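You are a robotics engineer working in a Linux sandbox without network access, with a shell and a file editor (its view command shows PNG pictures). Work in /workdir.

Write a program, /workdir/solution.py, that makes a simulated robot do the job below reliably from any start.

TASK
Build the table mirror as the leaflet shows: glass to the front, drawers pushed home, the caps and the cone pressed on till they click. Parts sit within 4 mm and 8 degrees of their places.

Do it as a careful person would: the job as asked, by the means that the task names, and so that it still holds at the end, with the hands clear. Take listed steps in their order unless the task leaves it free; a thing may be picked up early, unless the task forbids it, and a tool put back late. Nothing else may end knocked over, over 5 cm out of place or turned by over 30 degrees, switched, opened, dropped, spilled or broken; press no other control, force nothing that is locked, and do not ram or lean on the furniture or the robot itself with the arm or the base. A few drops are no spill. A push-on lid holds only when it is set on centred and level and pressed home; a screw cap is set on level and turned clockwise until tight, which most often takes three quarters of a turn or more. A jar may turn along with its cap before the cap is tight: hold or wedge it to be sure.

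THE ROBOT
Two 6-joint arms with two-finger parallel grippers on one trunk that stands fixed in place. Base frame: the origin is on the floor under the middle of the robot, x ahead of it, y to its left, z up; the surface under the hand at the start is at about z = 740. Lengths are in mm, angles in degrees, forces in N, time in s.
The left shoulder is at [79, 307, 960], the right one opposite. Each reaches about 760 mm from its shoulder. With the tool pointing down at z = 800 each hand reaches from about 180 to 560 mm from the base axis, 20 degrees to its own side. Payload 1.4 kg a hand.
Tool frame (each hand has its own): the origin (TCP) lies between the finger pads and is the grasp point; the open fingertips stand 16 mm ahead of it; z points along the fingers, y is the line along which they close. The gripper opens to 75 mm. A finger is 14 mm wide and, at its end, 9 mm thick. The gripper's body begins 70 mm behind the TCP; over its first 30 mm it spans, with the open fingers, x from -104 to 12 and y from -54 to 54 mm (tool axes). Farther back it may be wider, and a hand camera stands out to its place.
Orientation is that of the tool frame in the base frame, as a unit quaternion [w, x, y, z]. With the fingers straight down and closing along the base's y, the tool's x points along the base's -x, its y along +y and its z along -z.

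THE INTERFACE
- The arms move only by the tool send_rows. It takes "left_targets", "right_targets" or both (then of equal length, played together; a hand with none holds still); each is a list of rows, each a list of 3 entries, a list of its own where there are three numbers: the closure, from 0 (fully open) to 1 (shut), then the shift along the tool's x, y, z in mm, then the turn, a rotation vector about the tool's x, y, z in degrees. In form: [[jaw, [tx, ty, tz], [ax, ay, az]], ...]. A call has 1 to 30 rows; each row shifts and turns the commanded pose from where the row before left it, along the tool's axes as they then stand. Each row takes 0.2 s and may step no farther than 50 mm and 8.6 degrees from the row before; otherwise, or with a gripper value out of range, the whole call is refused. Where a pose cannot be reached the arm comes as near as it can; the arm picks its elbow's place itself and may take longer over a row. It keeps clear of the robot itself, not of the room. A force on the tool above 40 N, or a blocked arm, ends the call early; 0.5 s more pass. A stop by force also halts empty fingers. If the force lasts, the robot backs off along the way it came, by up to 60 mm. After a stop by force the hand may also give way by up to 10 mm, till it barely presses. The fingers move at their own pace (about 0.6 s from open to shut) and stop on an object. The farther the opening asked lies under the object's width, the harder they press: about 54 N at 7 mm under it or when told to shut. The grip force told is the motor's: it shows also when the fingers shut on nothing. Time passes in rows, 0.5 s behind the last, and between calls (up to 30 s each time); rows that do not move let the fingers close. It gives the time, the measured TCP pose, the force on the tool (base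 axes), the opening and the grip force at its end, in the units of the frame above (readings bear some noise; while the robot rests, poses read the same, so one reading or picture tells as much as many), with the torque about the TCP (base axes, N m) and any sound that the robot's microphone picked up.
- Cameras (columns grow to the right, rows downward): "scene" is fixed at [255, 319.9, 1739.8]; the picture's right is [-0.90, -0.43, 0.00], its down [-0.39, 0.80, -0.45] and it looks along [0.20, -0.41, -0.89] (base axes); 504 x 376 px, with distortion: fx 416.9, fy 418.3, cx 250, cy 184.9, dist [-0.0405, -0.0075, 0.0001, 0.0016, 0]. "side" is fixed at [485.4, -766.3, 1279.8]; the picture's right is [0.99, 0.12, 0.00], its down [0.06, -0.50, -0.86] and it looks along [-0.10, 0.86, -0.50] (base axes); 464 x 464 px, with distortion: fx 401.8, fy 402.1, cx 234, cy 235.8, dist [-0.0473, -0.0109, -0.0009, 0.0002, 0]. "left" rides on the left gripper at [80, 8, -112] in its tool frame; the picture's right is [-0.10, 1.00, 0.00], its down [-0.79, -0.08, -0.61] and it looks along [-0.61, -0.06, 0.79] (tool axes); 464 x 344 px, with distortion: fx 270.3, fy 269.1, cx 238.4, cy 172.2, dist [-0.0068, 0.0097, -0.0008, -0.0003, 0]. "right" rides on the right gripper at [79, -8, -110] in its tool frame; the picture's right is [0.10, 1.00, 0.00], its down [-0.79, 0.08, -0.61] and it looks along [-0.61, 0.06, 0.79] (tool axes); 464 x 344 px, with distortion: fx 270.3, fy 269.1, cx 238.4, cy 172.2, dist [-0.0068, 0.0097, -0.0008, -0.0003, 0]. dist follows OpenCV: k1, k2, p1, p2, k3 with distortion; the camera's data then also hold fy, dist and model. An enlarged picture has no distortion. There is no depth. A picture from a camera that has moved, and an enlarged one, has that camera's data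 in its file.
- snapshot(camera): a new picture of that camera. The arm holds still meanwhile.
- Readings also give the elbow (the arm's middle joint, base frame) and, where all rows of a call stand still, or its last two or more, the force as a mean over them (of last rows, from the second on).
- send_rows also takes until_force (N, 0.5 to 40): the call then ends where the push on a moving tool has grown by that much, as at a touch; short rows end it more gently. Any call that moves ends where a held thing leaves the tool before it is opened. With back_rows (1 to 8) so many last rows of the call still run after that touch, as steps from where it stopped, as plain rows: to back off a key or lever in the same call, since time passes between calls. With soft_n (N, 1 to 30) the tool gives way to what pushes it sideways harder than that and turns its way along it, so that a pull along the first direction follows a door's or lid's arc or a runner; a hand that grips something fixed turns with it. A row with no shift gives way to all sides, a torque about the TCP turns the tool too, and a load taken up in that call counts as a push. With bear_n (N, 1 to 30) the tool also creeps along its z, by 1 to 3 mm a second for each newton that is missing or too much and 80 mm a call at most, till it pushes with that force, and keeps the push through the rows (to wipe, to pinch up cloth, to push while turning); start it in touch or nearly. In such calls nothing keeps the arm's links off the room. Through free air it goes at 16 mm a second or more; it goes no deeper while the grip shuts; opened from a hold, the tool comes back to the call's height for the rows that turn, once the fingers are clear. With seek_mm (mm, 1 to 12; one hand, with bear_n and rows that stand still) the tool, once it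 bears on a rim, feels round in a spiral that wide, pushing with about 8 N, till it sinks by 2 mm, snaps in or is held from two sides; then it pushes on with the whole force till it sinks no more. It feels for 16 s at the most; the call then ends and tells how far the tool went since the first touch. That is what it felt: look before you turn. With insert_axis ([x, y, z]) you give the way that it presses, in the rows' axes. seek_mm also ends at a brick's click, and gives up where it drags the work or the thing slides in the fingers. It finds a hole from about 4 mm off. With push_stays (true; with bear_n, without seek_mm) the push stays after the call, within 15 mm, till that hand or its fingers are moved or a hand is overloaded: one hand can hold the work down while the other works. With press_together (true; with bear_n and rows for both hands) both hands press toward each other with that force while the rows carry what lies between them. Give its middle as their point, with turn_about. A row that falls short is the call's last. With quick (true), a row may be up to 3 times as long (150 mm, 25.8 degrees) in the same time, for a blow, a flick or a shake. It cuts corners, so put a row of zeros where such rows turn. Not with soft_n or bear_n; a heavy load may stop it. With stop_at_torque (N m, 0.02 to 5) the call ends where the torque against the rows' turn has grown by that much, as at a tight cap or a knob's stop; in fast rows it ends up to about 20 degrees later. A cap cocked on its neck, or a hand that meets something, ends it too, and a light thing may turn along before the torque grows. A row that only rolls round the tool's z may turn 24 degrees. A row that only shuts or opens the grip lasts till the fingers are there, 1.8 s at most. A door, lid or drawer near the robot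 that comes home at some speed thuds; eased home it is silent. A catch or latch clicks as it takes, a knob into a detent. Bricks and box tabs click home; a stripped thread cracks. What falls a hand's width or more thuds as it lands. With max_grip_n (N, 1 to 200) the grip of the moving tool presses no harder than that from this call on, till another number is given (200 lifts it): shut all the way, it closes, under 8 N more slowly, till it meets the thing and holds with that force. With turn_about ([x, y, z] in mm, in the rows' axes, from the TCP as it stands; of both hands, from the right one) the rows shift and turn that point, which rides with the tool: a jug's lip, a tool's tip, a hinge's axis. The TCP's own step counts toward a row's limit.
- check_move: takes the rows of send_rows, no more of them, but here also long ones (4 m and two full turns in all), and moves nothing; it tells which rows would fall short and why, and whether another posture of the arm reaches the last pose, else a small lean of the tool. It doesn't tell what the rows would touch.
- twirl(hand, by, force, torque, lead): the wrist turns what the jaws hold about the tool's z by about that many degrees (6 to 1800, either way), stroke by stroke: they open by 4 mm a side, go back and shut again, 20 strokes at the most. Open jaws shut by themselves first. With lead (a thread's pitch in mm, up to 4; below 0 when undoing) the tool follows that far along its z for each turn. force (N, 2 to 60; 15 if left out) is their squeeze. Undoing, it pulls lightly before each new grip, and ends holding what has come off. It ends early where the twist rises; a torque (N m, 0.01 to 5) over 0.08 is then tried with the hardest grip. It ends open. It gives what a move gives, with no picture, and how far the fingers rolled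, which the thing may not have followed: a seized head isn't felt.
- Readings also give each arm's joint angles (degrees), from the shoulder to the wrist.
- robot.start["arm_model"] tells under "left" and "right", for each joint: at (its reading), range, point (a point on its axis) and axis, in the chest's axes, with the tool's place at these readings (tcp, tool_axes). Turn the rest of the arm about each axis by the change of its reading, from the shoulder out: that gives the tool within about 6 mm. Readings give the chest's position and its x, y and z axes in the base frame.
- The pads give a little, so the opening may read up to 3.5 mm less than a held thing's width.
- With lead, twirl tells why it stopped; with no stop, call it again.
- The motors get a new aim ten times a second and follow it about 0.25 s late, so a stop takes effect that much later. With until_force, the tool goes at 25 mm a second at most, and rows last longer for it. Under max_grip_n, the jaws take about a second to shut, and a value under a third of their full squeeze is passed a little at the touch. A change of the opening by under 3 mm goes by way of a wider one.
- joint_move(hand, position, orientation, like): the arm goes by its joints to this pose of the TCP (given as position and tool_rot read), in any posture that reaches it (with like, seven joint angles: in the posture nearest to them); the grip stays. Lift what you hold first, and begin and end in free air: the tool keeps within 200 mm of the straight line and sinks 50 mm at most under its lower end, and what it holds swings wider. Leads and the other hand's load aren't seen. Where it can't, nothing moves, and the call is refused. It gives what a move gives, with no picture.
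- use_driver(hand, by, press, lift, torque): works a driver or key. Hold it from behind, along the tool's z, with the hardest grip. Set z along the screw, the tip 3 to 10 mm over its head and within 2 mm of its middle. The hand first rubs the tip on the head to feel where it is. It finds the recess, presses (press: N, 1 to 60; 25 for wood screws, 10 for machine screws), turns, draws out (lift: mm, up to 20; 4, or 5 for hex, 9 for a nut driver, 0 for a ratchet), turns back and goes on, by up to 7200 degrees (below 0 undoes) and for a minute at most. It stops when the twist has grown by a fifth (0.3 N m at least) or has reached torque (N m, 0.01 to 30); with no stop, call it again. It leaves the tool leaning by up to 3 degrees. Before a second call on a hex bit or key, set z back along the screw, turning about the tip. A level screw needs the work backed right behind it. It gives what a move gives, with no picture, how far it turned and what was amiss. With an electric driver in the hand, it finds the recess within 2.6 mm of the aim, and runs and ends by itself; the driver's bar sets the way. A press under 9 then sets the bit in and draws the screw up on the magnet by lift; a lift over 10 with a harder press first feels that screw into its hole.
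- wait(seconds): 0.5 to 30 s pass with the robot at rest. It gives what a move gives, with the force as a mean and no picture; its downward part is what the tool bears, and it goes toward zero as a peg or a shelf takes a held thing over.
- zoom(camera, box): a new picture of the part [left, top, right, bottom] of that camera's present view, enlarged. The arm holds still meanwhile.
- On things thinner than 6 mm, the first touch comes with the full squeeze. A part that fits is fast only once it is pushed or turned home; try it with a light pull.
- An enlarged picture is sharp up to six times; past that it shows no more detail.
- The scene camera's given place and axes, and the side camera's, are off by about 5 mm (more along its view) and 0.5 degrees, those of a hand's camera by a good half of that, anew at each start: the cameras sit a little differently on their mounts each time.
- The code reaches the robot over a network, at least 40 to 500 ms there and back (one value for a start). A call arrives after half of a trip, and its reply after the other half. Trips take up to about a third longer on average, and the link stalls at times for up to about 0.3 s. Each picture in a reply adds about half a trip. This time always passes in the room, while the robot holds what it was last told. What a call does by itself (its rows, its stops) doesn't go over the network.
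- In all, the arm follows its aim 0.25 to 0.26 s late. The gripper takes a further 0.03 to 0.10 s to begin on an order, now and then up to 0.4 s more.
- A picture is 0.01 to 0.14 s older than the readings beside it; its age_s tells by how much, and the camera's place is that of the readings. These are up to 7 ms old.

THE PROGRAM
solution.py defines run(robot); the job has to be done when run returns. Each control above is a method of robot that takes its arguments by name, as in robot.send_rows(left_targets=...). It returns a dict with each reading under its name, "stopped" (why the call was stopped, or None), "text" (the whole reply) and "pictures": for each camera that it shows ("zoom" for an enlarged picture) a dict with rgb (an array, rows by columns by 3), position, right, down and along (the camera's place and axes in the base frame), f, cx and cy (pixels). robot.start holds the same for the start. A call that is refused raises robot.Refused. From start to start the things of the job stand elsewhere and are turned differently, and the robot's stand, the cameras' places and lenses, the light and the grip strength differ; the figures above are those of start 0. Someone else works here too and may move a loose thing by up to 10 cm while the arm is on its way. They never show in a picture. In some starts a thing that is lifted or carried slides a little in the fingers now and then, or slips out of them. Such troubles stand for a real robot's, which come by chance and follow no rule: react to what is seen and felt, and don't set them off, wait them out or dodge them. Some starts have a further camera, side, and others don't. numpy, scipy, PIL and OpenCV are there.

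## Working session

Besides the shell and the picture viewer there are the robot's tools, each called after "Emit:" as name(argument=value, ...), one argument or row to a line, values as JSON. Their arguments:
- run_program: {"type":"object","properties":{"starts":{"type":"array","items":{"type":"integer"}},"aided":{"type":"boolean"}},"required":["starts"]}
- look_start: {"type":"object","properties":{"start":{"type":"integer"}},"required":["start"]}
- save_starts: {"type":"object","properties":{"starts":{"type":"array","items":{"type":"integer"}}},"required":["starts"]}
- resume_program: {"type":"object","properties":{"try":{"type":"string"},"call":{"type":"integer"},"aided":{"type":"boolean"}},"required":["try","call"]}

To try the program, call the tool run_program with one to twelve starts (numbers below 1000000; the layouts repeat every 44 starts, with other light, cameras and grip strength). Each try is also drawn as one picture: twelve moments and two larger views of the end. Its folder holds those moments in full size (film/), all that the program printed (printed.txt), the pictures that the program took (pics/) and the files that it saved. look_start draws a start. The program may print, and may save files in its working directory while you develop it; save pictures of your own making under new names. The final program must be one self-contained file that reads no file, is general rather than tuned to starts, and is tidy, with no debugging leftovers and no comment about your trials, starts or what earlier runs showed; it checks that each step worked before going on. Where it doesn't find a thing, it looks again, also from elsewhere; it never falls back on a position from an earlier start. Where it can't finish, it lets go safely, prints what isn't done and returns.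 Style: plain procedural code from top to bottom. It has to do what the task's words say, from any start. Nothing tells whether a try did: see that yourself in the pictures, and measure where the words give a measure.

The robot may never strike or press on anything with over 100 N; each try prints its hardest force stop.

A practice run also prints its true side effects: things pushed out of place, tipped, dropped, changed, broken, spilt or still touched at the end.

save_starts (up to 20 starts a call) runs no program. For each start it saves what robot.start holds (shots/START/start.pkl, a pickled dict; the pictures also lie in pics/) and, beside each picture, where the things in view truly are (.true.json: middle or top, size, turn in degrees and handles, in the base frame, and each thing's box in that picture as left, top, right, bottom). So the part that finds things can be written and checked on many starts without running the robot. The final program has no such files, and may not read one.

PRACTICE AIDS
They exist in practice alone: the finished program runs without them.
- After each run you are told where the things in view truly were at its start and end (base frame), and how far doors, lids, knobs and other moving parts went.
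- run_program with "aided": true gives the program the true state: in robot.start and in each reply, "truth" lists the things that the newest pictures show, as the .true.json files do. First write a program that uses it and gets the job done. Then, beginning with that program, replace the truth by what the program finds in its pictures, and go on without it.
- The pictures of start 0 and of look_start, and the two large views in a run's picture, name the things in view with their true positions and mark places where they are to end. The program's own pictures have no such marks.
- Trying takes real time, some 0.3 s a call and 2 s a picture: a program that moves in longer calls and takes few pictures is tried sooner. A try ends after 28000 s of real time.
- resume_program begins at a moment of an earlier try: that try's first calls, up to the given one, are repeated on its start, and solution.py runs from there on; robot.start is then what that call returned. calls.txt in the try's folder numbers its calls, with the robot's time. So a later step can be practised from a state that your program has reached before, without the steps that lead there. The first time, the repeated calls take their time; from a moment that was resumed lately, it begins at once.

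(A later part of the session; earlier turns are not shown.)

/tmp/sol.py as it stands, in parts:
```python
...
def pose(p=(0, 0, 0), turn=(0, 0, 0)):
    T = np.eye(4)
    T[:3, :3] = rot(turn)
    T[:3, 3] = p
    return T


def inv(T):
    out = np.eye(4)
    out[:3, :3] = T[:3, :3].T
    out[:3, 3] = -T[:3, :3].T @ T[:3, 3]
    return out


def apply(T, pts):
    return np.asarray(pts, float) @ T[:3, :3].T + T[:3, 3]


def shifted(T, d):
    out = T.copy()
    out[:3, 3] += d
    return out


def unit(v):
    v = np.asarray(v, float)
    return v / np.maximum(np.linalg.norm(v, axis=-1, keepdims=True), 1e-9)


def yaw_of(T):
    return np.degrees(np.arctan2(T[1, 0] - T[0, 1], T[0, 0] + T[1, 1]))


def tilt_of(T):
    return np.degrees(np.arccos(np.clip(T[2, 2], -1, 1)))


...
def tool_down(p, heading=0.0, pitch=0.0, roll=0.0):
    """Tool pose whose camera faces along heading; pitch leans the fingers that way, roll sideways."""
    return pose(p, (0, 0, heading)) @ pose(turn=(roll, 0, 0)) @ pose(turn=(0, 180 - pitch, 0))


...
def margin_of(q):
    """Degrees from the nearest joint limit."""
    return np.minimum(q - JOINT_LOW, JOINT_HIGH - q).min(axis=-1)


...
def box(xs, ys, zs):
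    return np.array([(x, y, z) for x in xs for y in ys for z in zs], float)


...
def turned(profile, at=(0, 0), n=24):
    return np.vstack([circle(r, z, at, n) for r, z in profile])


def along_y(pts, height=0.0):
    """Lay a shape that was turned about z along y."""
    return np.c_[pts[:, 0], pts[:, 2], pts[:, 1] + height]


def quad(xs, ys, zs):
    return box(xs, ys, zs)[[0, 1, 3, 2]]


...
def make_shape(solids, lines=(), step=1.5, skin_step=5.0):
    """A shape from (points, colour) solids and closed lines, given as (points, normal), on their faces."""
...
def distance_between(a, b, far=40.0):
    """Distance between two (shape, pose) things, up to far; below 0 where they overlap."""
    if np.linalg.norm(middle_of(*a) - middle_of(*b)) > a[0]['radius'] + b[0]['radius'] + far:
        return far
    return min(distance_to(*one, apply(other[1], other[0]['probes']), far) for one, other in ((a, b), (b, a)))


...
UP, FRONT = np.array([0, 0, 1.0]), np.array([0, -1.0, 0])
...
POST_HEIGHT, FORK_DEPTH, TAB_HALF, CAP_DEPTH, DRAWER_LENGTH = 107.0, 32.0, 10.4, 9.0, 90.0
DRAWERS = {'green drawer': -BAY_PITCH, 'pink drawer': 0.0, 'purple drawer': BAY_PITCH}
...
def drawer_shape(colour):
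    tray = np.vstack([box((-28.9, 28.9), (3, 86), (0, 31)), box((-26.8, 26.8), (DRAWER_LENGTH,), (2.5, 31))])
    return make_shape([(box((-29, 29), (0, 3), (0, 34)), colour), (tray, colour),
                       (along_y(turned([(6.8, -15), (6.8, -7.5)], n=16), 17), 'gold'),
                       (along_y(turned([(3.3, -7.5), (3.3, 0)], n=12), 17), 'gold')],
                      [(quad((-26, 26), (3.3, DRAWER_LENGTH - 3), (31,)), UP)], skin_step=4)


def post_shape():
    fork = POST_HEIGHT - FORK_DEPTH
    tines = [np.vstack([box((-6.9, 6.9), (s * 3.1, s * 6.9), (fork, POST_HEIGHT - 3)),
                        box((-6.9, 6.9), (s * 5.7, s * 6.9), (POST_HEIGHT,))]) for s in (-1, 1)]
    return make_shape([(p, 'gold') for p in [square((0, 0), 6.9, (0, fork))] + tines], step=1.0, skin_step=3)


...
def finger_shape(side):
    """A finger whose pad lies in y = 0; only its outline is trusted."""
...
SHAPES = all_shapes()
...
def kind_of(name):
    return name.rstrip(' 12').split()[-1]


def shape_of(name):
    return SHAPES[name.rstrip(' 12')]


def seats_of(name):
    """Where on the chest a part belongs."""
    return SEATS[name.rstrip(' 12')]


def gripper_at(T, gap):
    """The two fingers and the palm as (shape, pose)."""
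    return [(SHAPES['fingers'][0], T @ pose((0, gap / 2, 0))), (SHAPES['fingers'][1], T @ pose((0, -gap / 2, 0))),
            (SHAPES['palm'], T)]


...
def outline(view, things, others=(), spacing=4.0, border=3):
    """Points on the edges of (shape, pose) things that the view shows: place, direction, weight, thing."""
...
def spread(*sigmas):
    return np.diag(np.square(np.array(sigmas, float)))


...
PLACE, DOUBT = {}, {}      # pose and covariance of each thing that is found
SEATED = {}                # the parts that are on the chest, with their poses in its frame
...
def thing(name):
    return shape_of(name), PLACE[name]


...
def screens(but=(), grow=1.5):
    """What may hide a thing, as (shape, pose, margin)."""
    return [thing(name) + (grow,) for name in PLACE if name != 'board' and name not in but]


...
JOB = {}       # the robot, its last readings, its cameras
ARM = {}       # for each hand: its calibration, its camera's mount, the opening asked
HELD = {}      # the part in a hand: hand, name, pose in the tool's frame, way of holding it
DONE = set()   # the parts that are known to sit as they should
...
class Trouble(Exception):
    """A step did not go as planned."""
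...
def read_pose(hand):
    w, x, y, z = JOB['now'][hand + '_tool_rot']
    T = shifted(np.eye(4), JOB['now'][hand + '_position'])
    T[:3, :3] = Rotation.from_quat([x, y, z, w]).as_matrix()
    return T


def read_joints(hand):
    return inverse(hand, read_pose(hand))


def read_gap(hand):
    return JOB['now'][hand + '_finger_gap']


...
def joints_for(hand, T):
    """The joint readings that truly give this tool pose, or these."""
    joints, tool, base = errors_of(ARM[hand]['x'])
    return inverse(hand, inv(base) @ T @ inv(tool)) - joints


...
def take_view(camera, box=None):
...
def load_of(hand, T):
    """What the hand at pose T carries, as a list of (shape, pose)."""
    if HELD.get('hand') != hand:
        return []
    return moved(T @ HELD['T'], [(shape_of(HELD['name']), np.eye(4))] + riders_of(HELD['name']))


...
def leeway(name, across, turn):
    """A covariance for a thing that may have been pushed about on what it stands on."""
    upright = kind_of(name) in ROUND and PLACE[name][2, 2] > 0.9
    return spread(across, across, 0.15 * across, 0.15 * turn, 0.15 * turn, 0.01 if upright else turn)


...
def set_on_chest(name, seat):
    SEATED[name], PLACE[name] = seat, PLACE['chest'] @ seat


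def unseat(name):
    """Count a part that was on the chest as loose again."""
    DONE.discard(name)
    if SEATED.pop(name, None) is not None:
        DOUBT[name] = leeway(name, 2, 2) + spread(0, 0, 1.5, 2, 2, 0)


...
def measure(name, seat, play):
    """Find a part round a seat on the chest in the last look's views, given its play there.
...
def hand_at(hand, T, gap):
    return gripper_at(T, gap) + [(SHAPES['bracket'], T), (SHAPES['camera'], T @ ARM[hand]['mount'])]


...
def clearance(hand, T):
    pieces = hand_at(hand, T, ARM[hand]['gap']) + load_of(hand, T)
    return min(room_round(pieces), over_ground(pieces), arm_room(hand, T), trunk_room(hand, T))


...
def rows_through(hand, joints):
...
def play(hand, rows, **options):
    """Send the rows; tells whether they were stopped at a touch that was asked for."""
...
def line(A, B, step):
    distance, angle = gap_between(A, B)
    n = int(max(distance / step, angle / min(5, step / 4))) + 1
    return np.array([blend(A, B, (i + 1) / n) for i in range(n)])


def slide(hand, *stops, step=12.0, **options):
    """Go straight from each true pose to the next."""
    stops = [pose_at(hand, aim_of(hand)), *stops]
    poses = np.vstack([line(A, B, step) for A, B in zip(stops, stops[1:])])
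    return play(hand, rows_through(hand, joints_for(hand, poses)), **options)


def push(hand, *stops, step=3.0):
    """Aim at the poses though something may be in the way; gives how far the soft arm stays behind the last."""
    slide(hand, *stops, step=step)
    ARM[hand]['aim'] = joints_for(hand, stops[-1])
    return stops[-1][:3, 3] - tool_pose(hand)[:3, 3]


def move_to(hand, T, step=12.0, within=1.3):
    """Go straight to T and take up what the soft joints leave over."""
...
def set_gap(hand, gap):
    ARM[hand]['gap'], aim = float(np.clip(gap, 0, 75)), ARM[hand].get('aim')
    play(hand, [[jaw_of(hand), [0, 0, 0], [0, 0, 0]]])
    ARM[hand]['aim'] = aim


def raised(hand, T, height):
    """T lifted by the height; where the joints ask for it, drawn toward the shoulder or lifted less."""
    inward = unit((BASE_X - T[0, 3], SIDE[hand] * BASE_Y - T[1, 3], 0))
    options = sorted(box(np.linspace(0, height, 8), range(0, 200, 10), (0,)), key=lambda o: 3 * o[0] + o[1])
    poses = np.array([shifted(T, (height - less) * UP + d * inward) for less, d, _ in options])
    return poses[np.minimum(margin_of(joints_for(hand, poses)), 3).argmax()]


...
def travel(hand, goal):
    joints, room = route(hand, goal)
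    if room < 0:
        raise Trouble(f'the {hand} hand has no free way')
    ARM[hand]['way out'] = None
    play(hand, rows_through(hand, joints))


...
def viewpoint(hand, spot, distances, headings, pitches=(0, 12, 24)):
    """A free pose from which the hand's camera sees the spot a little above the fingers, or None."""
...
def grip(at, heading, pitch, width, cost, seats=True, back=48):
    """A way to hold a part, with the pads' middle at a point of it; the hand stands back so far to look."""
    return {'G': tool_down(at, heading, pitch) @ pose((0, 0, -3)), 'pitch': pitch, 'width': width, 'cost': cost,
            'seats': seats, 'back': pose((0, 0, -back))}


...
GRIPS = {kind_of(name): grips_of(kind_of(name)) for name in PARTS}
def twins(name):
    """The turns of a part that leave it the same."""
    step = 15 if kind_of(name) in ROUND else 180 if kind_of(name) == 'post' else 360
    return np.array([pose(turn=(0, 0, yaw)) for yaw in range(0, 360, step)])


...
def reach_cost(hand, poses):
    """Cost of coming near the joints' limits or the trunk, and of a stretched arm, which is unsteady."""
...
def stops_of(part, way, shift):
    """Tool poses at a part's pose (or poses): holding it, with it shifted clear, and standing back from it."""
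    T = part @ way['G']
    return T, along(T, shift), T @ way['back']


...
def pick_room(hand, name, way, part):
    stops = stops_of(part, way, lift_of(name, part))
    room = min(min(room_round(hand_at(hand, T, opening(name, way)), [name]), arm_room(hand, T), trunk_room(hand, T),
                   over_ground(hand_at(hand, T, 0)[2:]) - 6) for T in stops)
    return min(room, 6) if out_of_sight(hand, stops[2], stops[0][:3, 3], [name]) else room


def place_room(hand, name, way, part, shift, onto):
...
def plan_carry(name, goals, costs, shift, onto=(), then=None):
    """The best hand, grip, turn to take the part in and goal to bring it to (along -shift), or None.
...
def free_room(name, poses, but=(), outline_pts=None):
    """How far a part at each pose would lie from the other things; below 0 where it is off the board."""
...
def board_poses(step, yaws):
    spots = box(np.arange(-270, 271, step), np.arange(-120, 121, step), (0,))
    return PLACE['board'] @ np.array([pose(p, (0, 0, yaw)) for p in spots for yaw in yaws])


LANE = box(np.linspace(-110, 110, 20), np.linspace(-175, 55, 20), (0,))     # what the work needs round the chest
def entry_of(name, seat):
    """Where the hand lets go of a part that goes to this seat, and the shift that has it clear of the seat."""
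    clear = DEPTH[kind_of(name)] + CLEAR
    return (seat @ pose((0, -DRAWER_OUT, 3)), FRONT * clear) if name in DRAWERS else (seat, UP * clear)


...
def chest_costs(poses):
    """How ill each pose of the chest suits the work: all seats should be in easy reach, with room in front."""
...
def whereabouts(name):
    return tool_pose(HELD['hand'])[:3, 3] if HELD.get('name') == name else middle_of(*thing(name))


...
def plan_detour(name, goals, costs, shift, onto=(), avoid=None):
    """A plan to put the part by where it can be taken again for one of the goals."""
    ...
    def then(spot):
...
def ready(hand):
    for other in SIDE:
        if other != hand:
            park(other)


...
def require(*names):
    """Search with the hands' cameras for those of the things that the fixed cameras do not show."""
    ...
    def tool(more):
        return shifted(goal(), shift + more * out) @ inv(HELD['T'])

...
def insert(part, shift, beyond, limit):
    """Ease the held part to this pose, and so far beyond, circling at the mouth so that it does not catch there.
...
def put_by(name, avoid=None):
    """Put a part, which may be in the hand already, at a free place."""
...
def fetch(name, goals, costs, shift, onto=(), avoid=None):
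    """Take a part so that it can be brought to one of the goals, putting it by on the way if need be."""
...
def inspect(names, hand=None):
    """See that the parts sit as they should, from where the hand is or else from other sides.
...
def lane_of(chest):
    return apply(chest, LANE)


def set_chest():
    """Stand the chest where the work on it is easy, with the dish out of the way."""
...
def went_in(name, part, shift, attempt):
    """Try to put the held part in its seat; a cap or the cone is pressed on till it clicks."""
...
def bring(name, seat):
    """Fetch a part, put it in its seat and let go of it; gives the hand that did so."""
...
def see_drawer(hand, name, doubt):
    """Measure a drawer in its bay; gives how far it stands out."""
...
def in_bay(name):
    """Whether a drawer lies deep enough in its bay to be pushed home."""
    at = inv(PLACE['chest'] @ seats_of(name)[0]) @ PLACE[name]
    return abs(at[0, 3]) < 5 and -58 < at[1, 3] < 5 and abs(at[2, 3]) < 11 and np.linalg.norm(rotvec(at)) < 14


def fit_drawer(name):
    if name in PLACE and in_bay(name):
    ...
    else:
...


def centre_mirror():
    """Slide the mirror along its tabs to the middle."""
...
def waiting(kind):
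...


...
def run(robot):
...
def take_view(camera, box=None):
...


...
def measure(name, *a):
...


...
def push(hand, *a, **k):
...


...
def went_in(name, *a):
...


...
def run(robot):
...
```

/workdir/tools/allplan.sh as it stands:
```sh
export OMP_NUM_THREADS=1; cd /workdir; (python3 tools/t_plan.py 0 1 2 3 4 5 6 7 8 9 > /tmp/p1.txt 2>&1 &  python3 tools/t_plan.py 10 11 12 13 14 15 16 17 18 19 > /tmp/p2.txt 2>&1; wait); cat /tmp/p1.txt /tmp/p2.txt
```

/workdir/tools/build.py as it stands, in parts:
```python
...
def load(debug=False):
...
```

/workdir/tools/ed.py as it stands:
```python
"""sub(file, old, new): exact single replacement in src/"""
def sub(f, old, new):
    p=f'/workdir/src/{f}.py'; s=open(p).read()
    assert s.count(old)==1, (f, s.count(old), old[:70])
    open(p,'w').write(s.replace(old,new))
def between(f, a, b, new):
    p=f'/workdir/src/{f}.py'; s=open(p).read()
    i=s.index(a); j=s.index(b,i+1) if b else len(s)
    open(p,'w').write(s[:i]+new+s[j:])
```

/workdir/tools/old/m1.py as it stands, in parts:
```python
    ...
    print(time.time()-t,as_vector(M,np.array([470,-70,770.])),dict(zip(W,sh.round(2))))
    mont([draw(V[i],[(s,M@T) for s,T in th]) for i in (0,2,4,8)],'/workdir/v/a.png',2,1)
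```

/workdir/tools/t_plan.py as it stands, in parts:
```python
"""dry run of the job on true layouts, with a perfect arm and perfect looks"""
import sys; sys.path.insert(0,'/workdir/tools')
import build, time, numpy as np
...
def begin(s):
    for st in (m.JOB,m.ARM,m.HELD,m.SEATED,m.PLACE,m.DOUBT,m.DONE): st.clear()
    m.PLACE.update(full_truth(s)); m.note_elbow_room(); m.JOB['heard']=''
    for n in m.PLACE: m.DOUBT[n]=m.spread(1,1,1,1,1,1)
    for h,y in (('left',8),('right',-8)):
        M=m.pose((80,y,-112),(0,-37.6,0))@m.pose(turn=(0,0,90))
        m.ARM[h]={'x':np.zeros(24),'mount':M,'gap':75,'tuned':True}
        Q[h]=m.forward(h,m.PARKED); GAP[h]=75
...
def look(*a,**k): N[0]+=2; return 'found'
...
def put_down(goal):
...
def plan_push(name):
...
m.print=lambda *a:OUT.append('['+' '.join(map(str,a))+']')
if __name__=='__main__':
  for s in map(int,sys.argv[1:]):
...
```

```bash
cd /workdir && python3 - <<'EOF'
import sys; sys.path.insert(0,'tools')
from ed import sub, between
between('parts','def drawer_shape(','def post_shape(','''def drawer_shape(colour):
    tray = np.vstack([box((-28.9, 28.9), (3, 87), (0, 31.2)), box((-28, 28), (DRAWER_LENGTH,), (2.5, 31.2))])
    return make_shape([(box((-29, 29), (0, 3), (0, 34)), colour), (tray, colour),
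                       (along_y(turned([(6.5, -13), (6.5, -6.7)], n=16), 17), 'gold'),
                       (along_y(turned([(3.4, -6.7), (3.4, 0)], n=12), 17), 'gold')],
                      [(quad((-26, 26), (3.3, DRAWER_LENGTH - 3), (31.2,)), UP), (box((-29, 29), (0,), (3,)), FRONT)],
                      skin_step=4)


''')
sub('shape',"edges += [(a, b, n, n, -1) for a, b, n in zip(pts, np.roll(pts, -1, axis=0), normals)]",
 "edges += [(a, b, n, n, -1) for a, b, n in zip(pts, np.roll(pts, -1, axis=0), normals)][len(pts) == 2:]")
sub('shape','''solids and closed lines, given''','''solids and lines or loops, given''')
sub('parts','''def all_shapes():''','''def finger_hull(side):
    """The space that a finger keeps for itself: it touches things as if its hollow back were filled."""
    return make_shape([(np.vstack([box((-8, 7), (0, side * 4), (15,)), box((-100, 11), (0, side * 21), (-68, -57))]), '')],
                      step=4, skin_step=30)


def all_shapes():''')
sub('parts','''fingers=(finger_shape(1), finger_shape(-1)),''','''fingers=(finger_shape(1), finger_shape(-1)), hulls=(finger_hull(1), finger_hull(-1)),''')
between('parts','def gripper_at(',None,'''def gripper_at(T, gap, fingers='fingers'):
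    """The two fingers and the palm as (shape, pose)."""
    return [(SHAPES[fingers][0], T @ pose((0, gap / 2, 0))), (SHAPES[fingers][1], T @ pose((0, -gap / 2, 0))),
            (SHAPES['palm'], T)]
''')
sub('move',"return gripper_at(T, gap) + [","return gripper_at(T, gap, 'hulls') + [")
sub('move','''    play(hand, rows_through(hand, joints))


def park''','''    play(hand, rows_through(hand, joints))
    if HELD.get('hand') != hand and abs(read_gap(hand) - ARM[hand]['gap']) > 4:
        set_gap(hand, ARM[hand]['gap'])


def park''')
between('move','def viewpoint(',None,'''def viewpoint(hand, spot, distances, headings, pitches=(0, 12, 24)):
    """A free pose from which the hand's camera sees the spot a little above the fingers, or None."""
    for heading, distance, pitch in box(headings, distances, pitches):
        T = tool_down((0, 0, 0), heading, pitch)
        T = shifted(T, spot - apply(T @ ARM[hand]['mount'], distance * unit((0, -0.2, 1))))
        if margin_of(joints_for(hand, T)) > 8 and clearance(hand, T) > 20:
            return T
    return None


def outlook(hand, T, name):
    """A free pose above T, and near it, from which the hand's camera sees enough of a thing past its load."""
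    ahead, seen = unit(T[:3, :3] @ (-1, 0, 1) * (1, 1, 0)), []
    for up, on, aside in sorted(box((55, 90, 130), (0, 50, 100), (0, -60, 60)), key=np.linalg.norm):
        at = raised(hand, shifted(T, on * ahead + aside * np.cross(UP, ahead)), up)
        if margin_of(joints_for(hand, at)) > 2 and clearance(hand, at) > 8:
            near = [part + (1.2,) for part in gripper_at(at, read_gap(hand)) + load_of(hand, at)]
            view = dict(ARM[hand]['lens'], cam=at @ ARM[hand]['mount'])
            seen.append((outline(view, [thing(name)], near + screens([name]))[2].sum(), at))
            if seen[-1][0] > 110:
                break
    return max(seen, key=lambda s: s[0], default=(0, T))[1]
''')
sub('cell','''        told = take_view(hand)['told']
        ARM[hand] = {'x': np.zeros(24), 'q': read_joints(hand), 'mount': inv(read_pose(hand)) @ told, 'gap': 75.0,
''','''        view = take_view(hand)
        ARM[hand] = {'x': np.zeros(24), 'q': read_joints(hand), 'gap': 75.0,
                     'mount': inv(read_pose(hand)) @ view['told'], 'lens': {'K': view['K'], 'size': view['size']},
''')
sub('job',"travel(hand, raised(hand, tool(8), 55))","travel(hand, outlook(hand, tool(8), base or 'board'))")
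sub('plan',"DRAWER_OUT = 36.0 ","DRAWER_OUT = 42.0 ")
sub('plan',"[grip((0, 4 + pitch / 4, 17), 90, pitch, 58, abs(pitch - 30) / 20 + 2 * (pitch < 10), back=76 - pitch / 3)",
  "[grip((0, 4 + pitch / 4, 21), 90, pitch, 58, abs(pitch - 30) / 20 + max(21 - pitch, 0) / 3, back=72 - pitch / 3)")
sub('job','''        return insert(part, shift, 0, 2.8 + 0.4 * attempt) < 9
''','''        room = min(distance_between(finger, thing('chest')) for finger in hand_at(hand, part @ inv(HELD['T']), 58)[:2])
        return insert(part, shift, np.clip(1.2 * room - 3, -6, 8), 2.8 + 0.4 * attempt) < 9
''')
sub('job',"for finger in gripper_at(G, 0)[:2]), 0))","for finger in gripper_at(G, 0, 'hulls')[:2]), 0))")
between('job','def see_drawer(','def in_bay(','''def see_drawer(hand, name):
    """Measure a drawer that stands out of its bay."""
    if look(hand, 'chest', apply(PLACE[name], box((-36, 36), (-15, 25), (0, 40))), leeway('chest', 3, 2)) != 'found':
        raise Trouble('the chest is not where it was')
    at, _ = measure(name, SEATED[name], spread(0.8, 5, 1.5, 3, 0.4, 0.8))
    if at is None:
        unseat(name)
        raise Trouble(f'the {name} is not seen in its bay')
    set_on_chest(name, at)


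def push_home(name):
    """Push a drawer by its knob till the soft arm stays behind, a little past the place where it is flush."""
    home = seats_of(name)[0]
    hand, G = plan_push(name)
    ready(hand)
    ARM[hand]['gap'] = 0
    travel(hand, PLACE[name] @ shifted(G, (0, -20, 22)))
    if look(hand, 'chest', (), leeway('chest', 3, 2)) in ('gone', 'unclear'):
        raise Trouble('the chest is not where it was')
    ARM[hand]['way out'] = PLACE[name] @ shifted(G, (0, -20, 22))
    slide(hand, PLACE[name] @ shifted(G, (0, -14, 0)), step=6)
    move_to(hand, PLACE[name] @ shifted(G, (0, -7, 0)), 4)
    out = max((home - SEATED[name])[1, 3], 0)
    for y in np.linspace(-out, 1.5 + min(JOB['troubles'], 2), int(out / 15) + 2)[1:]:
        lag = push(hand, PLACE['chest'] @ home @ shifted(G, (0, y, 0))) @ PLACE['chest'][:3, 1]
        if lag > 7:
            break
    set_on_chest(name, shifted(home, (0, min(y - lag + 3, 0), 0)))
    slide(hand, PLACE[name] @ shifted(G, (0, -12, 0)), PLACE[name] @ shifted(G, (0, -20, 22)), step=6)


''')
between('job','def fit_drawer(','def centre_mirror(','''def fit_drawer(name):
    if name not in SEATED:
        see_drawer(bring(name, seats_of(name)[0]), name)
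    push_home(name)
    inspect([name])


''')
sub('job',"'drawer': (0.7, 4, 0.5, 0.7, 0.3, 0.7)","'drawer': (0.7, 4, 0.25, 0.3, 0.3, 0.7)")
sub('job','''    require('chest', *waiting(kind))
    if JOB.pop('chest unset', False) and not any(kind_of(name) == 'post' for name in SEATED):
        set_chest()
''','''    require('chest', *waiting(kind))
    for name in DRAWERS:
        if name in PLACE and name not in SEATED and in_bay(name):
            set_on_chest(name, inv(PLACE['chest']) @ PLACE[name])
    if all(name in DONE and kind_of(name) != 'post' for name in SEATED) and JOB.pop('chest unset', False):
        set_chest()
''')
sub('job','''        put_down(fetch('chest', poses[near], costs[near], 20 * UP))
''','''        if near.any() and not (SEATED and JOB['troubles'] % 2):
            put_down(fetch('chest', poses[near], costs[near], 20 * UP))
''')
EOF
sed -i "s/'gap':75,'tuned':True}/'gap':75,'tuned':True,'lens':{'K':np.array([[270,0,238],[0,270,172],[0,0,1.]]),'size':np.array([464,344])}}/" tools/t_plan.py
sh tools/allplan.sh | sed 's/\( LIM\)\+/ LIM/g; s/\[The mirror is built.\]/OK/' | cut -c1-330
```

```text
0 dish:Lp12c2 > ches:Rp12c5 >@(448,-86,-129) pink:Lp30c0 /l0 purp:Lp36c2 /l0 gree:Lp36c1 /l0 cone:Rp12c1 dish:Lp22c0 post:Rp24c0 post:Rp24c0 mirr:Rp15l5c2 cap :Rp37c1 cap :Rp22c0 OK 23s n355
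1 dish:Lp22c2 > ches:Lp12c8 >@(461,79,-95) pink:Lp24c0 /l0 gree:Lp18c7 /l0 purp:Lp12c9 /l-45 cone:Lp12c1 dish:Lp12c0 post:Lp24c0 post:Rp24c0 mirr:Rp45l0c0 cap :Lp22c0 cap :Lp22c0 OK 19s n350
2 ches:Rp12c6 >@(480,9,-93) pink:Lp30c0 /l0 gree:Lp36c2 /l0 purp:Lp36c1 /l0 cone:Rp12c1 dish:Lp44c2 post:Rp48c1 post:Rp24c0 mirr:Rp45l5c1 cap :Rp22c0 cap :Lp30c1 OK 16s n333
3 dish:Lp12c3 > ches:Lp24c13 >@(463,2,-92) pink:Lp24c2 /l0 gree:Lp6c15 /l45 purp:Lp15c2 > purp:Lp24c2 /l-45 cone:Rp12c1 dish:Lp12c0 post:Lp36c1 post:Rp24c0 mirr:Rp45l0c0 cap :Rp22c0 cap :Lp22c0 OK 21s n373
4 purp:Lp24c1 /l0 gree:Lp24c1 /l0 pink:Lp36c1 /l0 cone:Rp12c1 dish:Lp-5c1 post:Lp36c1 post:Rp24c0 mirr:Rp30l0c0 cap :Rp12c0 cap :Lp22c1 OK 15s n316
5 dish:Lp12c2 > ches:Lp12c11 >@(469,45,-91) pink:Lp30c0 /l0 gree:Lp15c7 > gree:Lp36c1 /l0 purp:Lp15c2 > purp:Lp30c1 /l0 cone:Rp12c1 dish:Lp12c0 post:Lp24c0 post:Rp24c0 mirr:Rp45l0c0 cap :Rp30c1 cap :Lp22c0 OK 23s n392
6 dish:Lp12c2 > ches:Lp12c3 >@(484,42,-94) pink:Lp24c1 /l0 purp:Lp30c2 /l0 gree:Lp24c2 /l0 cone:Rp12c1 dish:Lp12c0 post:Lp36c1 post:Rp24c0 mirr:Rp45l0c1 cap :Rp30c1 cap :Lp30c1 OK 24s n353
7 ches:Lp24c7 >@(477,48,-90) pink:Lp30c0 /l0 purp:Lp18c5 /l0 gree:Lp18c6 /l0 cone:Rp12c1 dish:Lp12c0 post:Lp36c1 post:Rp24c0 mirr:Rp45l0c1 cap :Rp30c1 cap :Lp22c0 OK 21s n330
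8 ches:Rp12c5 >@(485,-62,-89) purp:Rp24c1 /r0 gree:Lp24c2 /l0 pink:Lp15c1 > pink:Lp36c1 /l0 cone:Rp12c1 dish:Lp37c1 post:Rp36c1 post:Rp24c0 mirr:Rp-30l5c1 cap :Rp22c1 cap :Rp30c1 OK 29s n353
9 ches:Lp12c11 >@(485,-1,-91) gree:Lp18c3 /l0 purp:Lp18c3 /l0 pink:Lp0c2 > pink:Lp36c1 /l0 cone:Rp12c1 dish:Lp12c0 post:Lp48c1 post:Rp24c0 mirr:Rp45l0c1 cap :Rp22c1 cap :Lp30c1 OK 24s n352
10 dish:Rp37c2 > ches:Lp-12c13 >@(449,54,-140) purp:Lp30c0 /l0 pink:Lp36c1 /l0 gree:Lp15c3 > gree:Lp24c2 /l0 cone:Rp12c1 dish:Lp22c3 post:Rp36c1 post:Rp24c0 mirr:Rp45l5c1 cap :Rp37c1 cap :Lp22c0 OK 27s n383
11 ches:Lp12c9 >@(502,16,28) ches:Lp12c8 >@(471,-19,-92) pink:Lp30c0 /l0 gree:Lp36c2 /l0 purp:Lp36c1 /l0 cone:Rp12c1 dish:Rp37c2 post:Rp36c1 post:Rp24c0 mirr:Rp45l12c5 cap :Rp44c1 cap :Rp37c1 OK 19s n347
12 ches:Rp12c10 >@(463,-96,-90) pink:Lp24c0 /l0 gree:Lp24c3 /l0 purp:Rp24c2 /r0 cone:Rp12c1 dish:Lp30c1 post:Rp24c0 post:Rp24c0 mirr:Rp30l15c8 cap :Rp44c1 cap :Rp22c0 OK 20s n338
13 dish:Lp12c1 > ches:Rp12c18 >@(411,89,-142) purp:Lp0c9 > purp:Lp30c0 /l0 [Trouble: the green drawer cannot be brought to its place] [Trouble: the green drawer cannot be brought to its place] [Trouble: the green drawer cannot be brought to its place] [Trouble: the green drawer cannot be brought to its place] [Trouble: the green
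14 ches:Rp24c13 >@(452,-75,-119) purp:Lp18c3 /l-45 gree:Lp30c0 /l0 pink:Lp15c3 > pink:Lp36c1 /l0 cone:Rp12c1 dish:Lp37c1 post:Rp24c0 post:Rp24c0 mirr:Rp30l9c2 cap :Rp44c1 cap :Rp30c1 OK 28s n354
15 ches:Lp12c4 >@(424,97,-139) purp:Lp24c1 /l0 gree:Lp24c0 /l0 pink:Lp36c1 /l0 cone:Rp12c1 dish:Lp12c0 post:Lp24c1 post:Rp24c0 mirr:Rp30l0c0 cap :Rp12c0 cap :Lp22c0 OK 21s n333
16 [Trouble: the purple drawer cannot be brought to its place] [Trouble: the purple drawer cannot be brought to its place] [Trouble: the purple drawer cannot be brought to its place] [Trouble: the purple drawer cannot be brought to its place] [Trouble: the purple drawer cannot be brought to its place] [Trouble: the purple drawer
17 dish:Rp12c7 > ches:Lp24c4 >@(452,-60,-130) pink:Lp30c0 /l0 purp:Lp30c2 /l0 gree:Lp36c1 /l0 cone:Rp12c1 dish:Rp22c2 post:Rp24c0 post:Rp24c0 mirr:Rp30l5c1 cap :Rp37c1 cap :Rp30c1 OK 36s n353
18 ches:Rp12c5 >@(443,-100,-129) purp:Lp24c1 /l0 gree:Lp30c0 /l0 pink:Lp30c5 /l0 cone:Rp12c1 dish:Rp37c2 post:Rp24c0 post:Rp24c0 mirr:Rp15l5c1 cap :Rp44c1 cap :Rp22c0 OK 25s n325
19 ches:Rp12c17 >@(469,28,-90) purp:Lp6c12 /l-45 gree:Lp15c0 > gree:Lp30c0 /l0 pink:Lp15c4 > pink:Rp36c1 /r0 cone:Rp12c1 dish:Lp12c0 post:Lp36c1 post:Rp24c0 mirr:Rp45l0c0 cap :Rp22c0 cap :Lp22c0 OK 25s n374
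```

```bash
cd /workdir && cat > tools/t_top.py <<'EOF'
"""t_top.py START... : top views at the start and at the first trouble of the dry run"""
import sys; sys.path.insert(0,'/workdir/tools')
import t_plan as t, numpy as np, cv2
m=t.m
def top():
    im=np.full((400,760,3),255,np.uint8); f=lambda p:np.c_[380-p[:,1]*.9,400-(p[:,0]-130)*.7].astype(np.int32)
    for n in m.PLACE:
        for s in m.shape_of(n)['solids']:
            cv2.polylines(im,[cv2.convexHull(f(m.apply(m.PLACE[n],s)))],True,(0,0,0))
        cv2.putText(im,n[:4],tuple(int(x) for x in f(m.PLACE[n][None,:3,3])[0]),0,.35,(0,0,255))
    cv2.line(im,(0,379),(760,379),(255,0,0))
    return im
class Stop(BaseException): pass
def pr(*a): t.OUT.append(' '.join(map(str,a))); raise Stop
m.print=pr
def go(s):
    t.OUT.clear(); t.begin(s); a=top()
    try: m.run(s)
    except Stop: pass
    print(s,' '.join(t.OUT)); return np.hstack([a,top()])
if __name__=='__main__':
    cv2.imwrite('/workdir/v/a.png',np.vstack([go(int(s)) for s in sys.argv[1:]]))
EOF
OMP_NUM_THREADS=1 python3 tools/t_top.py 13 16
```

```text
13 dish:Lp12c1 > ches:Rp12c18 >@(411,89,-142) purp:Lp0c9 > purp:Lp30c0 /l0 Trouble: the green drawer cannot be brought to its place
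16 Trouble: the purple drawer cannot be brought to its place
```

View /workdir/v/a.png

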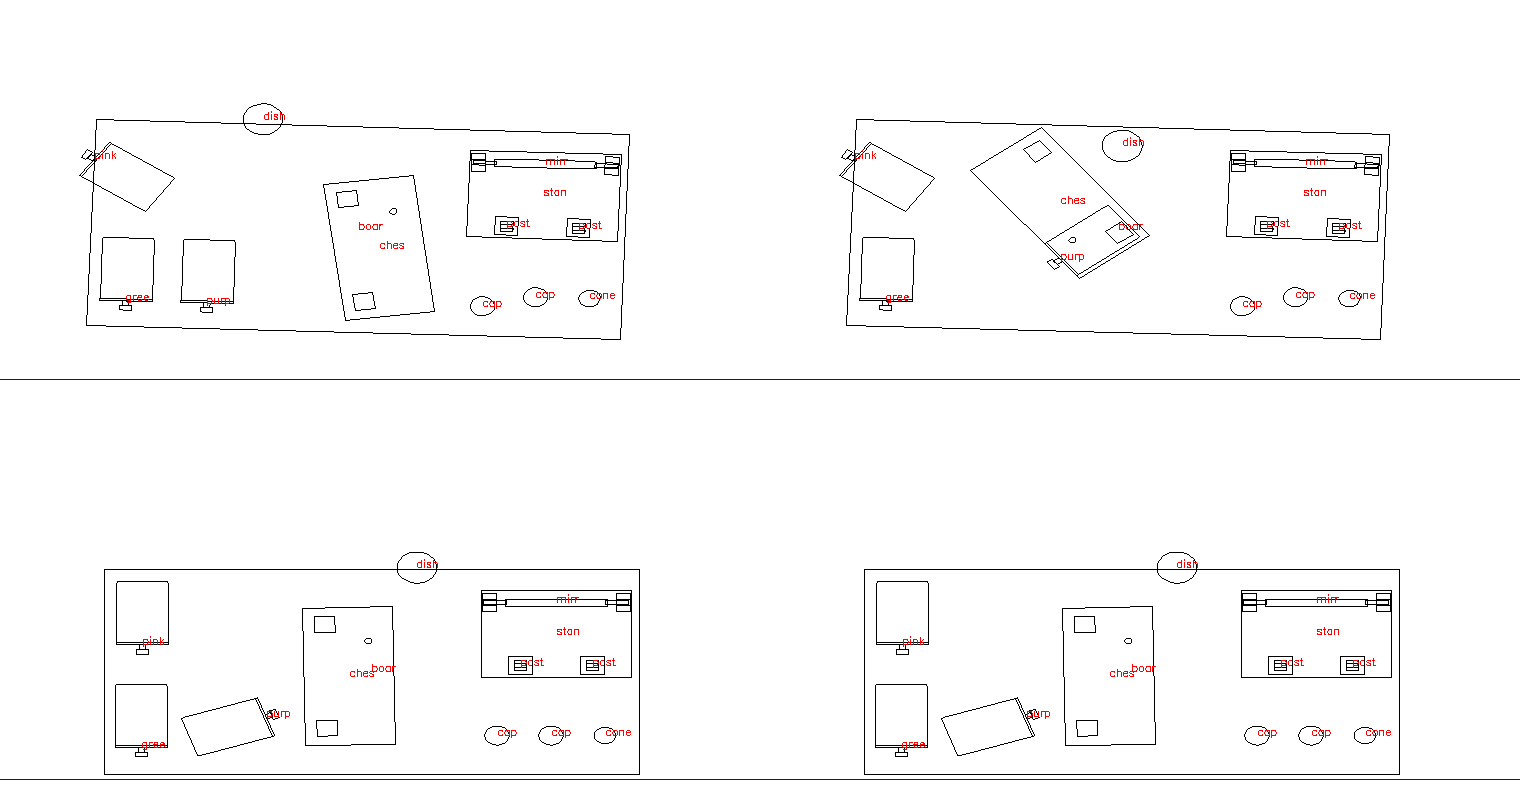

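```bash
cd /workdir && cat > /tmp/b.py <<'EOF'
import sys; sys.path.insert(0,'/workdir/tools')
import t_top as tt, numpy as np
np.set_printoptions(precision=1,suppress=True,linewidth=200)
m=tt.m
tt.go(13)
n='green drawer'; e,sh=m.entry_of(n,m.seats_of(n)[0]); g=m.PLACE['chest']@e; sh=m.PLACE['chest'][:3,:3]@sh
for w in m.GRIPS['drawer']:
    if w['seats']: print(w['pitch'],[(m.reach_cost(h,m.stops_of(g,w,sh)).round(1),round(m.place_room(h,n,w,g,sh,['chest']),1), m.reach_cost(h,m.stops_of(m.PLACE[n],w,20*m.UP)).round(1),round(m.pick_room(h,n,w,m.PLACE[n]),1)) for h in ['left']])
tt.t.begin(16); m.JOB['troubles']=0
poses = m.board_poses(12, range(-60, 61, 10)); c=m.chest_costs(poses)
print(m.chest_costs(m.PLACE['chest'][None]))
for i in np.argsort(c)[:6]: print(poses[i][:2,3],round(m.yaw_of(poses[i])),c[i].round(1))
EOF
OMP_NUM_THREADS=1 python3 /tmp/b.py | sed 's/np.float64//g'
```

```text
13 dish:Lp12c1 > ches:Rp12c18 >@(411,89,-142) purp:Lp0c9 > purp:Lp30c0 /l0 Trouble: the green drawer cannot be brought to its place
-6 [((0.0), (-4.5), (0.0), 24.0)]
0 [((0.0), (-3.7), (0.2), (19.2))]
6 [((0.0), (-2.9), (3.6), (8.7))]
12 [((0.0), (-4.3), (inf), (-1.1))]
18 [((0.0), (-3.5), (inf), (-12.7))]
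24 [((0.0), (-4.2), (inf), (-23.6))]
30 [((0.0), (-4.1), (inf), (-31.9))]
36 [((0.0), (-4.4), (inf), (-32.9))]
42 [((0.0), (-4.1), (inf), (-32.3))]
[23.4]
[385.  39.] -90 20.5
[373.  39.] -90 20.5
[397.  39.] -90 20.5
[373.  15.] -90 20.5
[385.  27.] -90 20.5
[373.  51.] -90 20.5
```

```bash
cd /workdir && python3 - <<'EOF'
import sys; sys.path.insert(0,'tools')
from ed import sub, between
between('job','def lane_of(','def went_in(','''def lane_of(chest):
    return apply(chest, LANE)


def in_lane(chest, names):
    """Those of the loose parts that lie in the room which the work needs round the chest."""
    lane = lane_of(chest)[:, None, :2]
    return [name for name in names if name in PLACE and name not in SEATED
            and np.linalg.norm(lane - apply(PLACE[name], shape_of(name)['probes'])[:, :2], axis=2).min() < 9]


def set_chest():
    """Stand the chest where the work on it is easy, with the dish out of the way; elsewhere, if it was cramped."""
    cramped = JOB.pop('cramped', False)
    for name in in_lane(PLACE['chest'], DRAWERS)[:cramped * (JOB['troubles'] % 2)]:
        return put_by(name, lane_of(PLACE['chest']))
    poses = board_poses(12, range(-60, 61, 10))
    costs = chest_costs(poses) + 12 * cramped * alike(poses, PLACE['chest'], 0.3, 40)
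    present = chest_costs(PLACE['chest'][None])[0] if tilt_of(PLACE['chest']) < 2 and not cramped else np.inf
    stays = present <= costs.min() + (20 if SEATED else 4)
    best = PLACE['chest'] if stays else poses[costs.argmin()]
    for name in in_lane(best, ['dish']):
        put_by(name, lane_of(best))
    if not stays:
        near = alike(poses, best, 0.2, 25) & (costs < costs.min() + 3)
        put_down(fetch('chest', poses[near], costs[near], 20 * UP))


''')
sub('job','''    if HELD:
        put_by(name, avoid)
    raise Trouble(f'the {name} cannot be brought''','''    JOB['cramped'] = bool(onto)
    if HELD:
        put_by(name, avoid)
    raise Trouble(f'the {name} cannot be brought''')
sub('job','''    """Put a part, which may be in the hand already, at a free place."""
''','''    """Put a part, which may be in the hand already, at a free place."""
    if HELD and HELD['name'] != name:
        put_by(HELD['name'], avoid)
''')
sub('job','''    plan = plan_carry(name, PLACE['chest'] @ entry @ twins(name), 0, PLACE['chest'][:3, :3] @ shift, ['chest'])
    cost = plan['cost'] if plan else 100 + np.linalg.norm(lane_of(PLACE['chest']) - whereabouts(name), axis=1).min()
''','''    errand = name, PLACE['chest'] @ entry @ twins(name), 0, PLACE['chest'][:3, :3] @ shift, ['chest']
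    plan = plan_carry(*errand) or plan_detour(*errand, lane_of(PLACE['chest']))
    cost = plan['cost'] if plan else 1000
''')
sub('plan','''            alike = np.flatnonzero(np.abs((goals - goals[j])[:, :3] / (0.1, 0.1, 0.1, 35)).max(axis=(1, 2)) < 1)
            further = then(goals[j]) - costs[j]
            leaving[:, :, alike] += np.where(alike == j, further, min(further, 5))
''','''            near = np.flatnonzero(alike(goals, goals[j], 0.1, 35))
            further = then(goals[j]) - costs[j]
            leaving[:, :, near] += np.where(near == j, further, min(further, 5))
''')
sub('geo','''def blend(''','''def alike(poses, T, turn, shift):
    """Which poses differ from T by less than about this turn (in radians) and shift."""
    return np.abs((poses - T)[..., :3, :] / (turn, turn, turn, shift)).max(axis=(-1, -2)) < 1


def blend(''')
sub('plan','''    lane = free_room('chest', poses, ['dish', *DRAWERS, *SEATED], LANE)
    costs = np.where(room < 5, np.inf, np.maximum(22 - room, 0) ** 2 / 40 + np.maximum(45 - by_drawers, 0) ** 2 / 100
                     + (lane < 3) * 5 + (free_room('chest', poses, ['dish', *SEATED], LANE) < 3) * 1.5 + (1 + poses[:, 1, 0]) * 3)
''','''    lane = free_room('chest', poses, ['dish', *DRAWERS, *SEATED], LANE)
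    in_front = sum(free_room('chest', poses, [n for n in PLACE if n != name or n in SEATED], LANE) < 3 for name in DRAWERS)
    costs = np.where(room < 5, np.inf, np.maximum(22 - room, 0) ** 2 / 40 + np.maximum(45 - by_drawers, 0) ** 2 / 100
                     + (lane < 3) * 5 + 2 * in_front ** 2 + (1 + poses[:, 1, 0]) * 3)
''')
sub('job','MOST_TROUBLES = 8','MOST_TROUBLES = 12')
EOF
sed -i 's/\( LIM\)/\1/' tools/allplan.sh; cat > tools/allplan.sh <<'EOF'
export OMP_NUM_THREADS=1; cd /workdir; (python3 tools/t_plan.py 0 1 2 3 4 5 6 7 8 9 > /tmp/p1.txt 2>&1 &  python3 tools/t_plan.py 10 11 12 13 14 15 16 17 18 19 > /tmp/p2.txt 2>&1; wait); cat /tmp/p1.txt /tmp/p2.txt | sed 's/\( LIM\)\+/ LIM/g; s/\[The mirror is built.\]/OK/; s/ cannot be brought to its place/ NO/g'
EOF
sh tools/allplan.sh | sed 's/cone:.*cap :[^ ]*//' | cut -c1-300
```

```text
Still running in the background as job /tmp/bash_jobs.1000/2c2c5d030bae (pid 4563).
```

```bash
cd /workdir && cat /tmp/p1.txt /tmp/p2.txt | sed 's/\( LIM\)\+/ LIM/g; s/\[The mirror is built.\]/OK/; s/ cannot be brought to its place/ NO/g;s/cone:.*cap :[^ ]*//' | cut -c1-400; ps aux | grep t_plan | head -3
```

```text
0 dish:Lp12c2 > ches:Rp12c5 >@(448,-86,-129) pink:Lp30c0 /l0 purp:Lp36c2 /l0 gree:Lp36c1 /l0  OK 37s n355
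1 dish:Lp22c2 > ches:Lp12c8 >@(461,79,-95) pink:Lp24c0 /l0 gree:Lp18c7 /l0 purp:Lp12c9 /l-45  OK 25s n350
2 ches:Rp12c6 >@(480,9,-93) pink:Lp30c0 /l0 gree:Lp36c2 /l0 purp:Lp36c1 /l0  OK 22s n333
3 dish:Lp12c3 > ches:Lp24c13 >@(463,2,-92) pink:Lp24c2 /l0 gree:Lp6c15 /l45 purp:Lp15c2 > purp:Lp24c2 /l-45  OK 31s n373
4 purp:Lp24c1 /l0 gree:Lp24c1 /l0 pink:Lp36c1 /l0  OK 21s n316
5 dish:Lp12c2 > ches:Lp12c11 >@(469,45,-91) pink:Lp30c0 /l0 gree:Lp15c7 > gree:Lp36c1 /l0 purp:Lp15c2 > purp:Lp30c1 /l0  OK 28s n392
6 dish:Lp12c2 > ches:Lp12c3 >@(484,42,-94) pink:Lp24c1 /l0 purp:Lp30c2 /l0 gree:Lp24c2 /l0  OK 24s n353
7 ches:Lp24c7 >@(477,48,-90) pink:Lp30c0 /l0 purp:Lp18c5 /l0 gree:Lp18c6 /l0  OK 21s n330
8 ches:Rp12c5 >@(485,-62,-89) purp:Rp24c1 /r0 gree:Lp24c2 /l0 pink:Lp15c1 > pink:Lp36c1 /l0  OK 28s n353
9 ches:Lp12c11 >@(485,-1,-91) gree:Lp18c3 /l0 purp:Lp18c3 /l0 pink:Lp0c2 > pink:Lp36c1 /l0  OK 35s n352
10 dish:Lp12c3 > ches:Lp36c12 >@(473,54,-90) purp:Lp30c0 /l0 gree:Lp15c1 > gree:Lp24c1 /l0 pink:Lp30c3 /l0  OK 30s n372
11 ches:Lp12c9 >@(502,16,28) ches:Lp12c8 >@(471,-19,-92) pink:Lp30c0 /l0 gree:Lp36c2 /l0 purp:Lp36c1 /l0  OK 24s n347
12 ches:Rp12c10 >@(463,-96,-90) pink:Lp24c0 /l0 gree:Lp24c3 /l0 purp:Rp24c2 /r0  OK 25s n338
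/tmp/sol.py:1583: RuntimeWarning: overflow encountered in multiply
  distance = cv2.distanceTransform(free, cv2.DIST_L2, 5) * cell
13 dish:Lp12c1 > ches:Rp12c19 >@(410,65,-142) purp:Lp0c13 /l-45 gree:Lp6c13 /l0 [Trouble: the pink drawer NO] [Trouble: there is no free place for the pink drawer] [Trouble: the pink drawer NO] [Trouble: there is no free place for the pink drawer] [Trouble: the pink drawer NO] [Trouble: there is no free place for the pink drawer] [Trouble: the pink drawer NO] [Trouble: there is no free place for t
14 ches:Rp24c13 >@(452,-75,-119) purp:Lp18c3 /l-45 gree:Lp30c0 /l0 pink:Lp15c3 > pink:Lp36c1 /l0  OK 37s n354
15 ches:Lp24c5 >@(496,86,-89) pink:Lp30c0 /l0 purp:Lp24c3 /l0 gree:Lp24c2 /l0  OK 22s n328
16 pink:Lp0c7 > pink:Rp12c5 /r0 gree:Lp-12c8 > gree:Rp24c5 /r0 [Trouble: the purple drawer NO] dish:Lp30c2 > [Trouble: the chest NO] [Trouble: the purple drawer NO] [Trouble: the chest NO] [Trouble: the purple drawer NO] [Trouble: the chest NO] [Trouble: the purple drawer NO] [Trouble: the chest NO] [Trouble: the purple drawer NO] [Trouble: the chest NO] [Trouble: the purple drawer NO] [Trouble: t
17 dish:Rp12c7 > ches:Lp24c5 >@(452,-60,-130) pink:Lp30c0 /l0 purp:Lp30c2 /l0 gree:Lp36c1 /l0  OK 55s n353
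agent     4593  0.0  0.0   4320  2652 ?        S    13:07   0:00 grep t_plan
```

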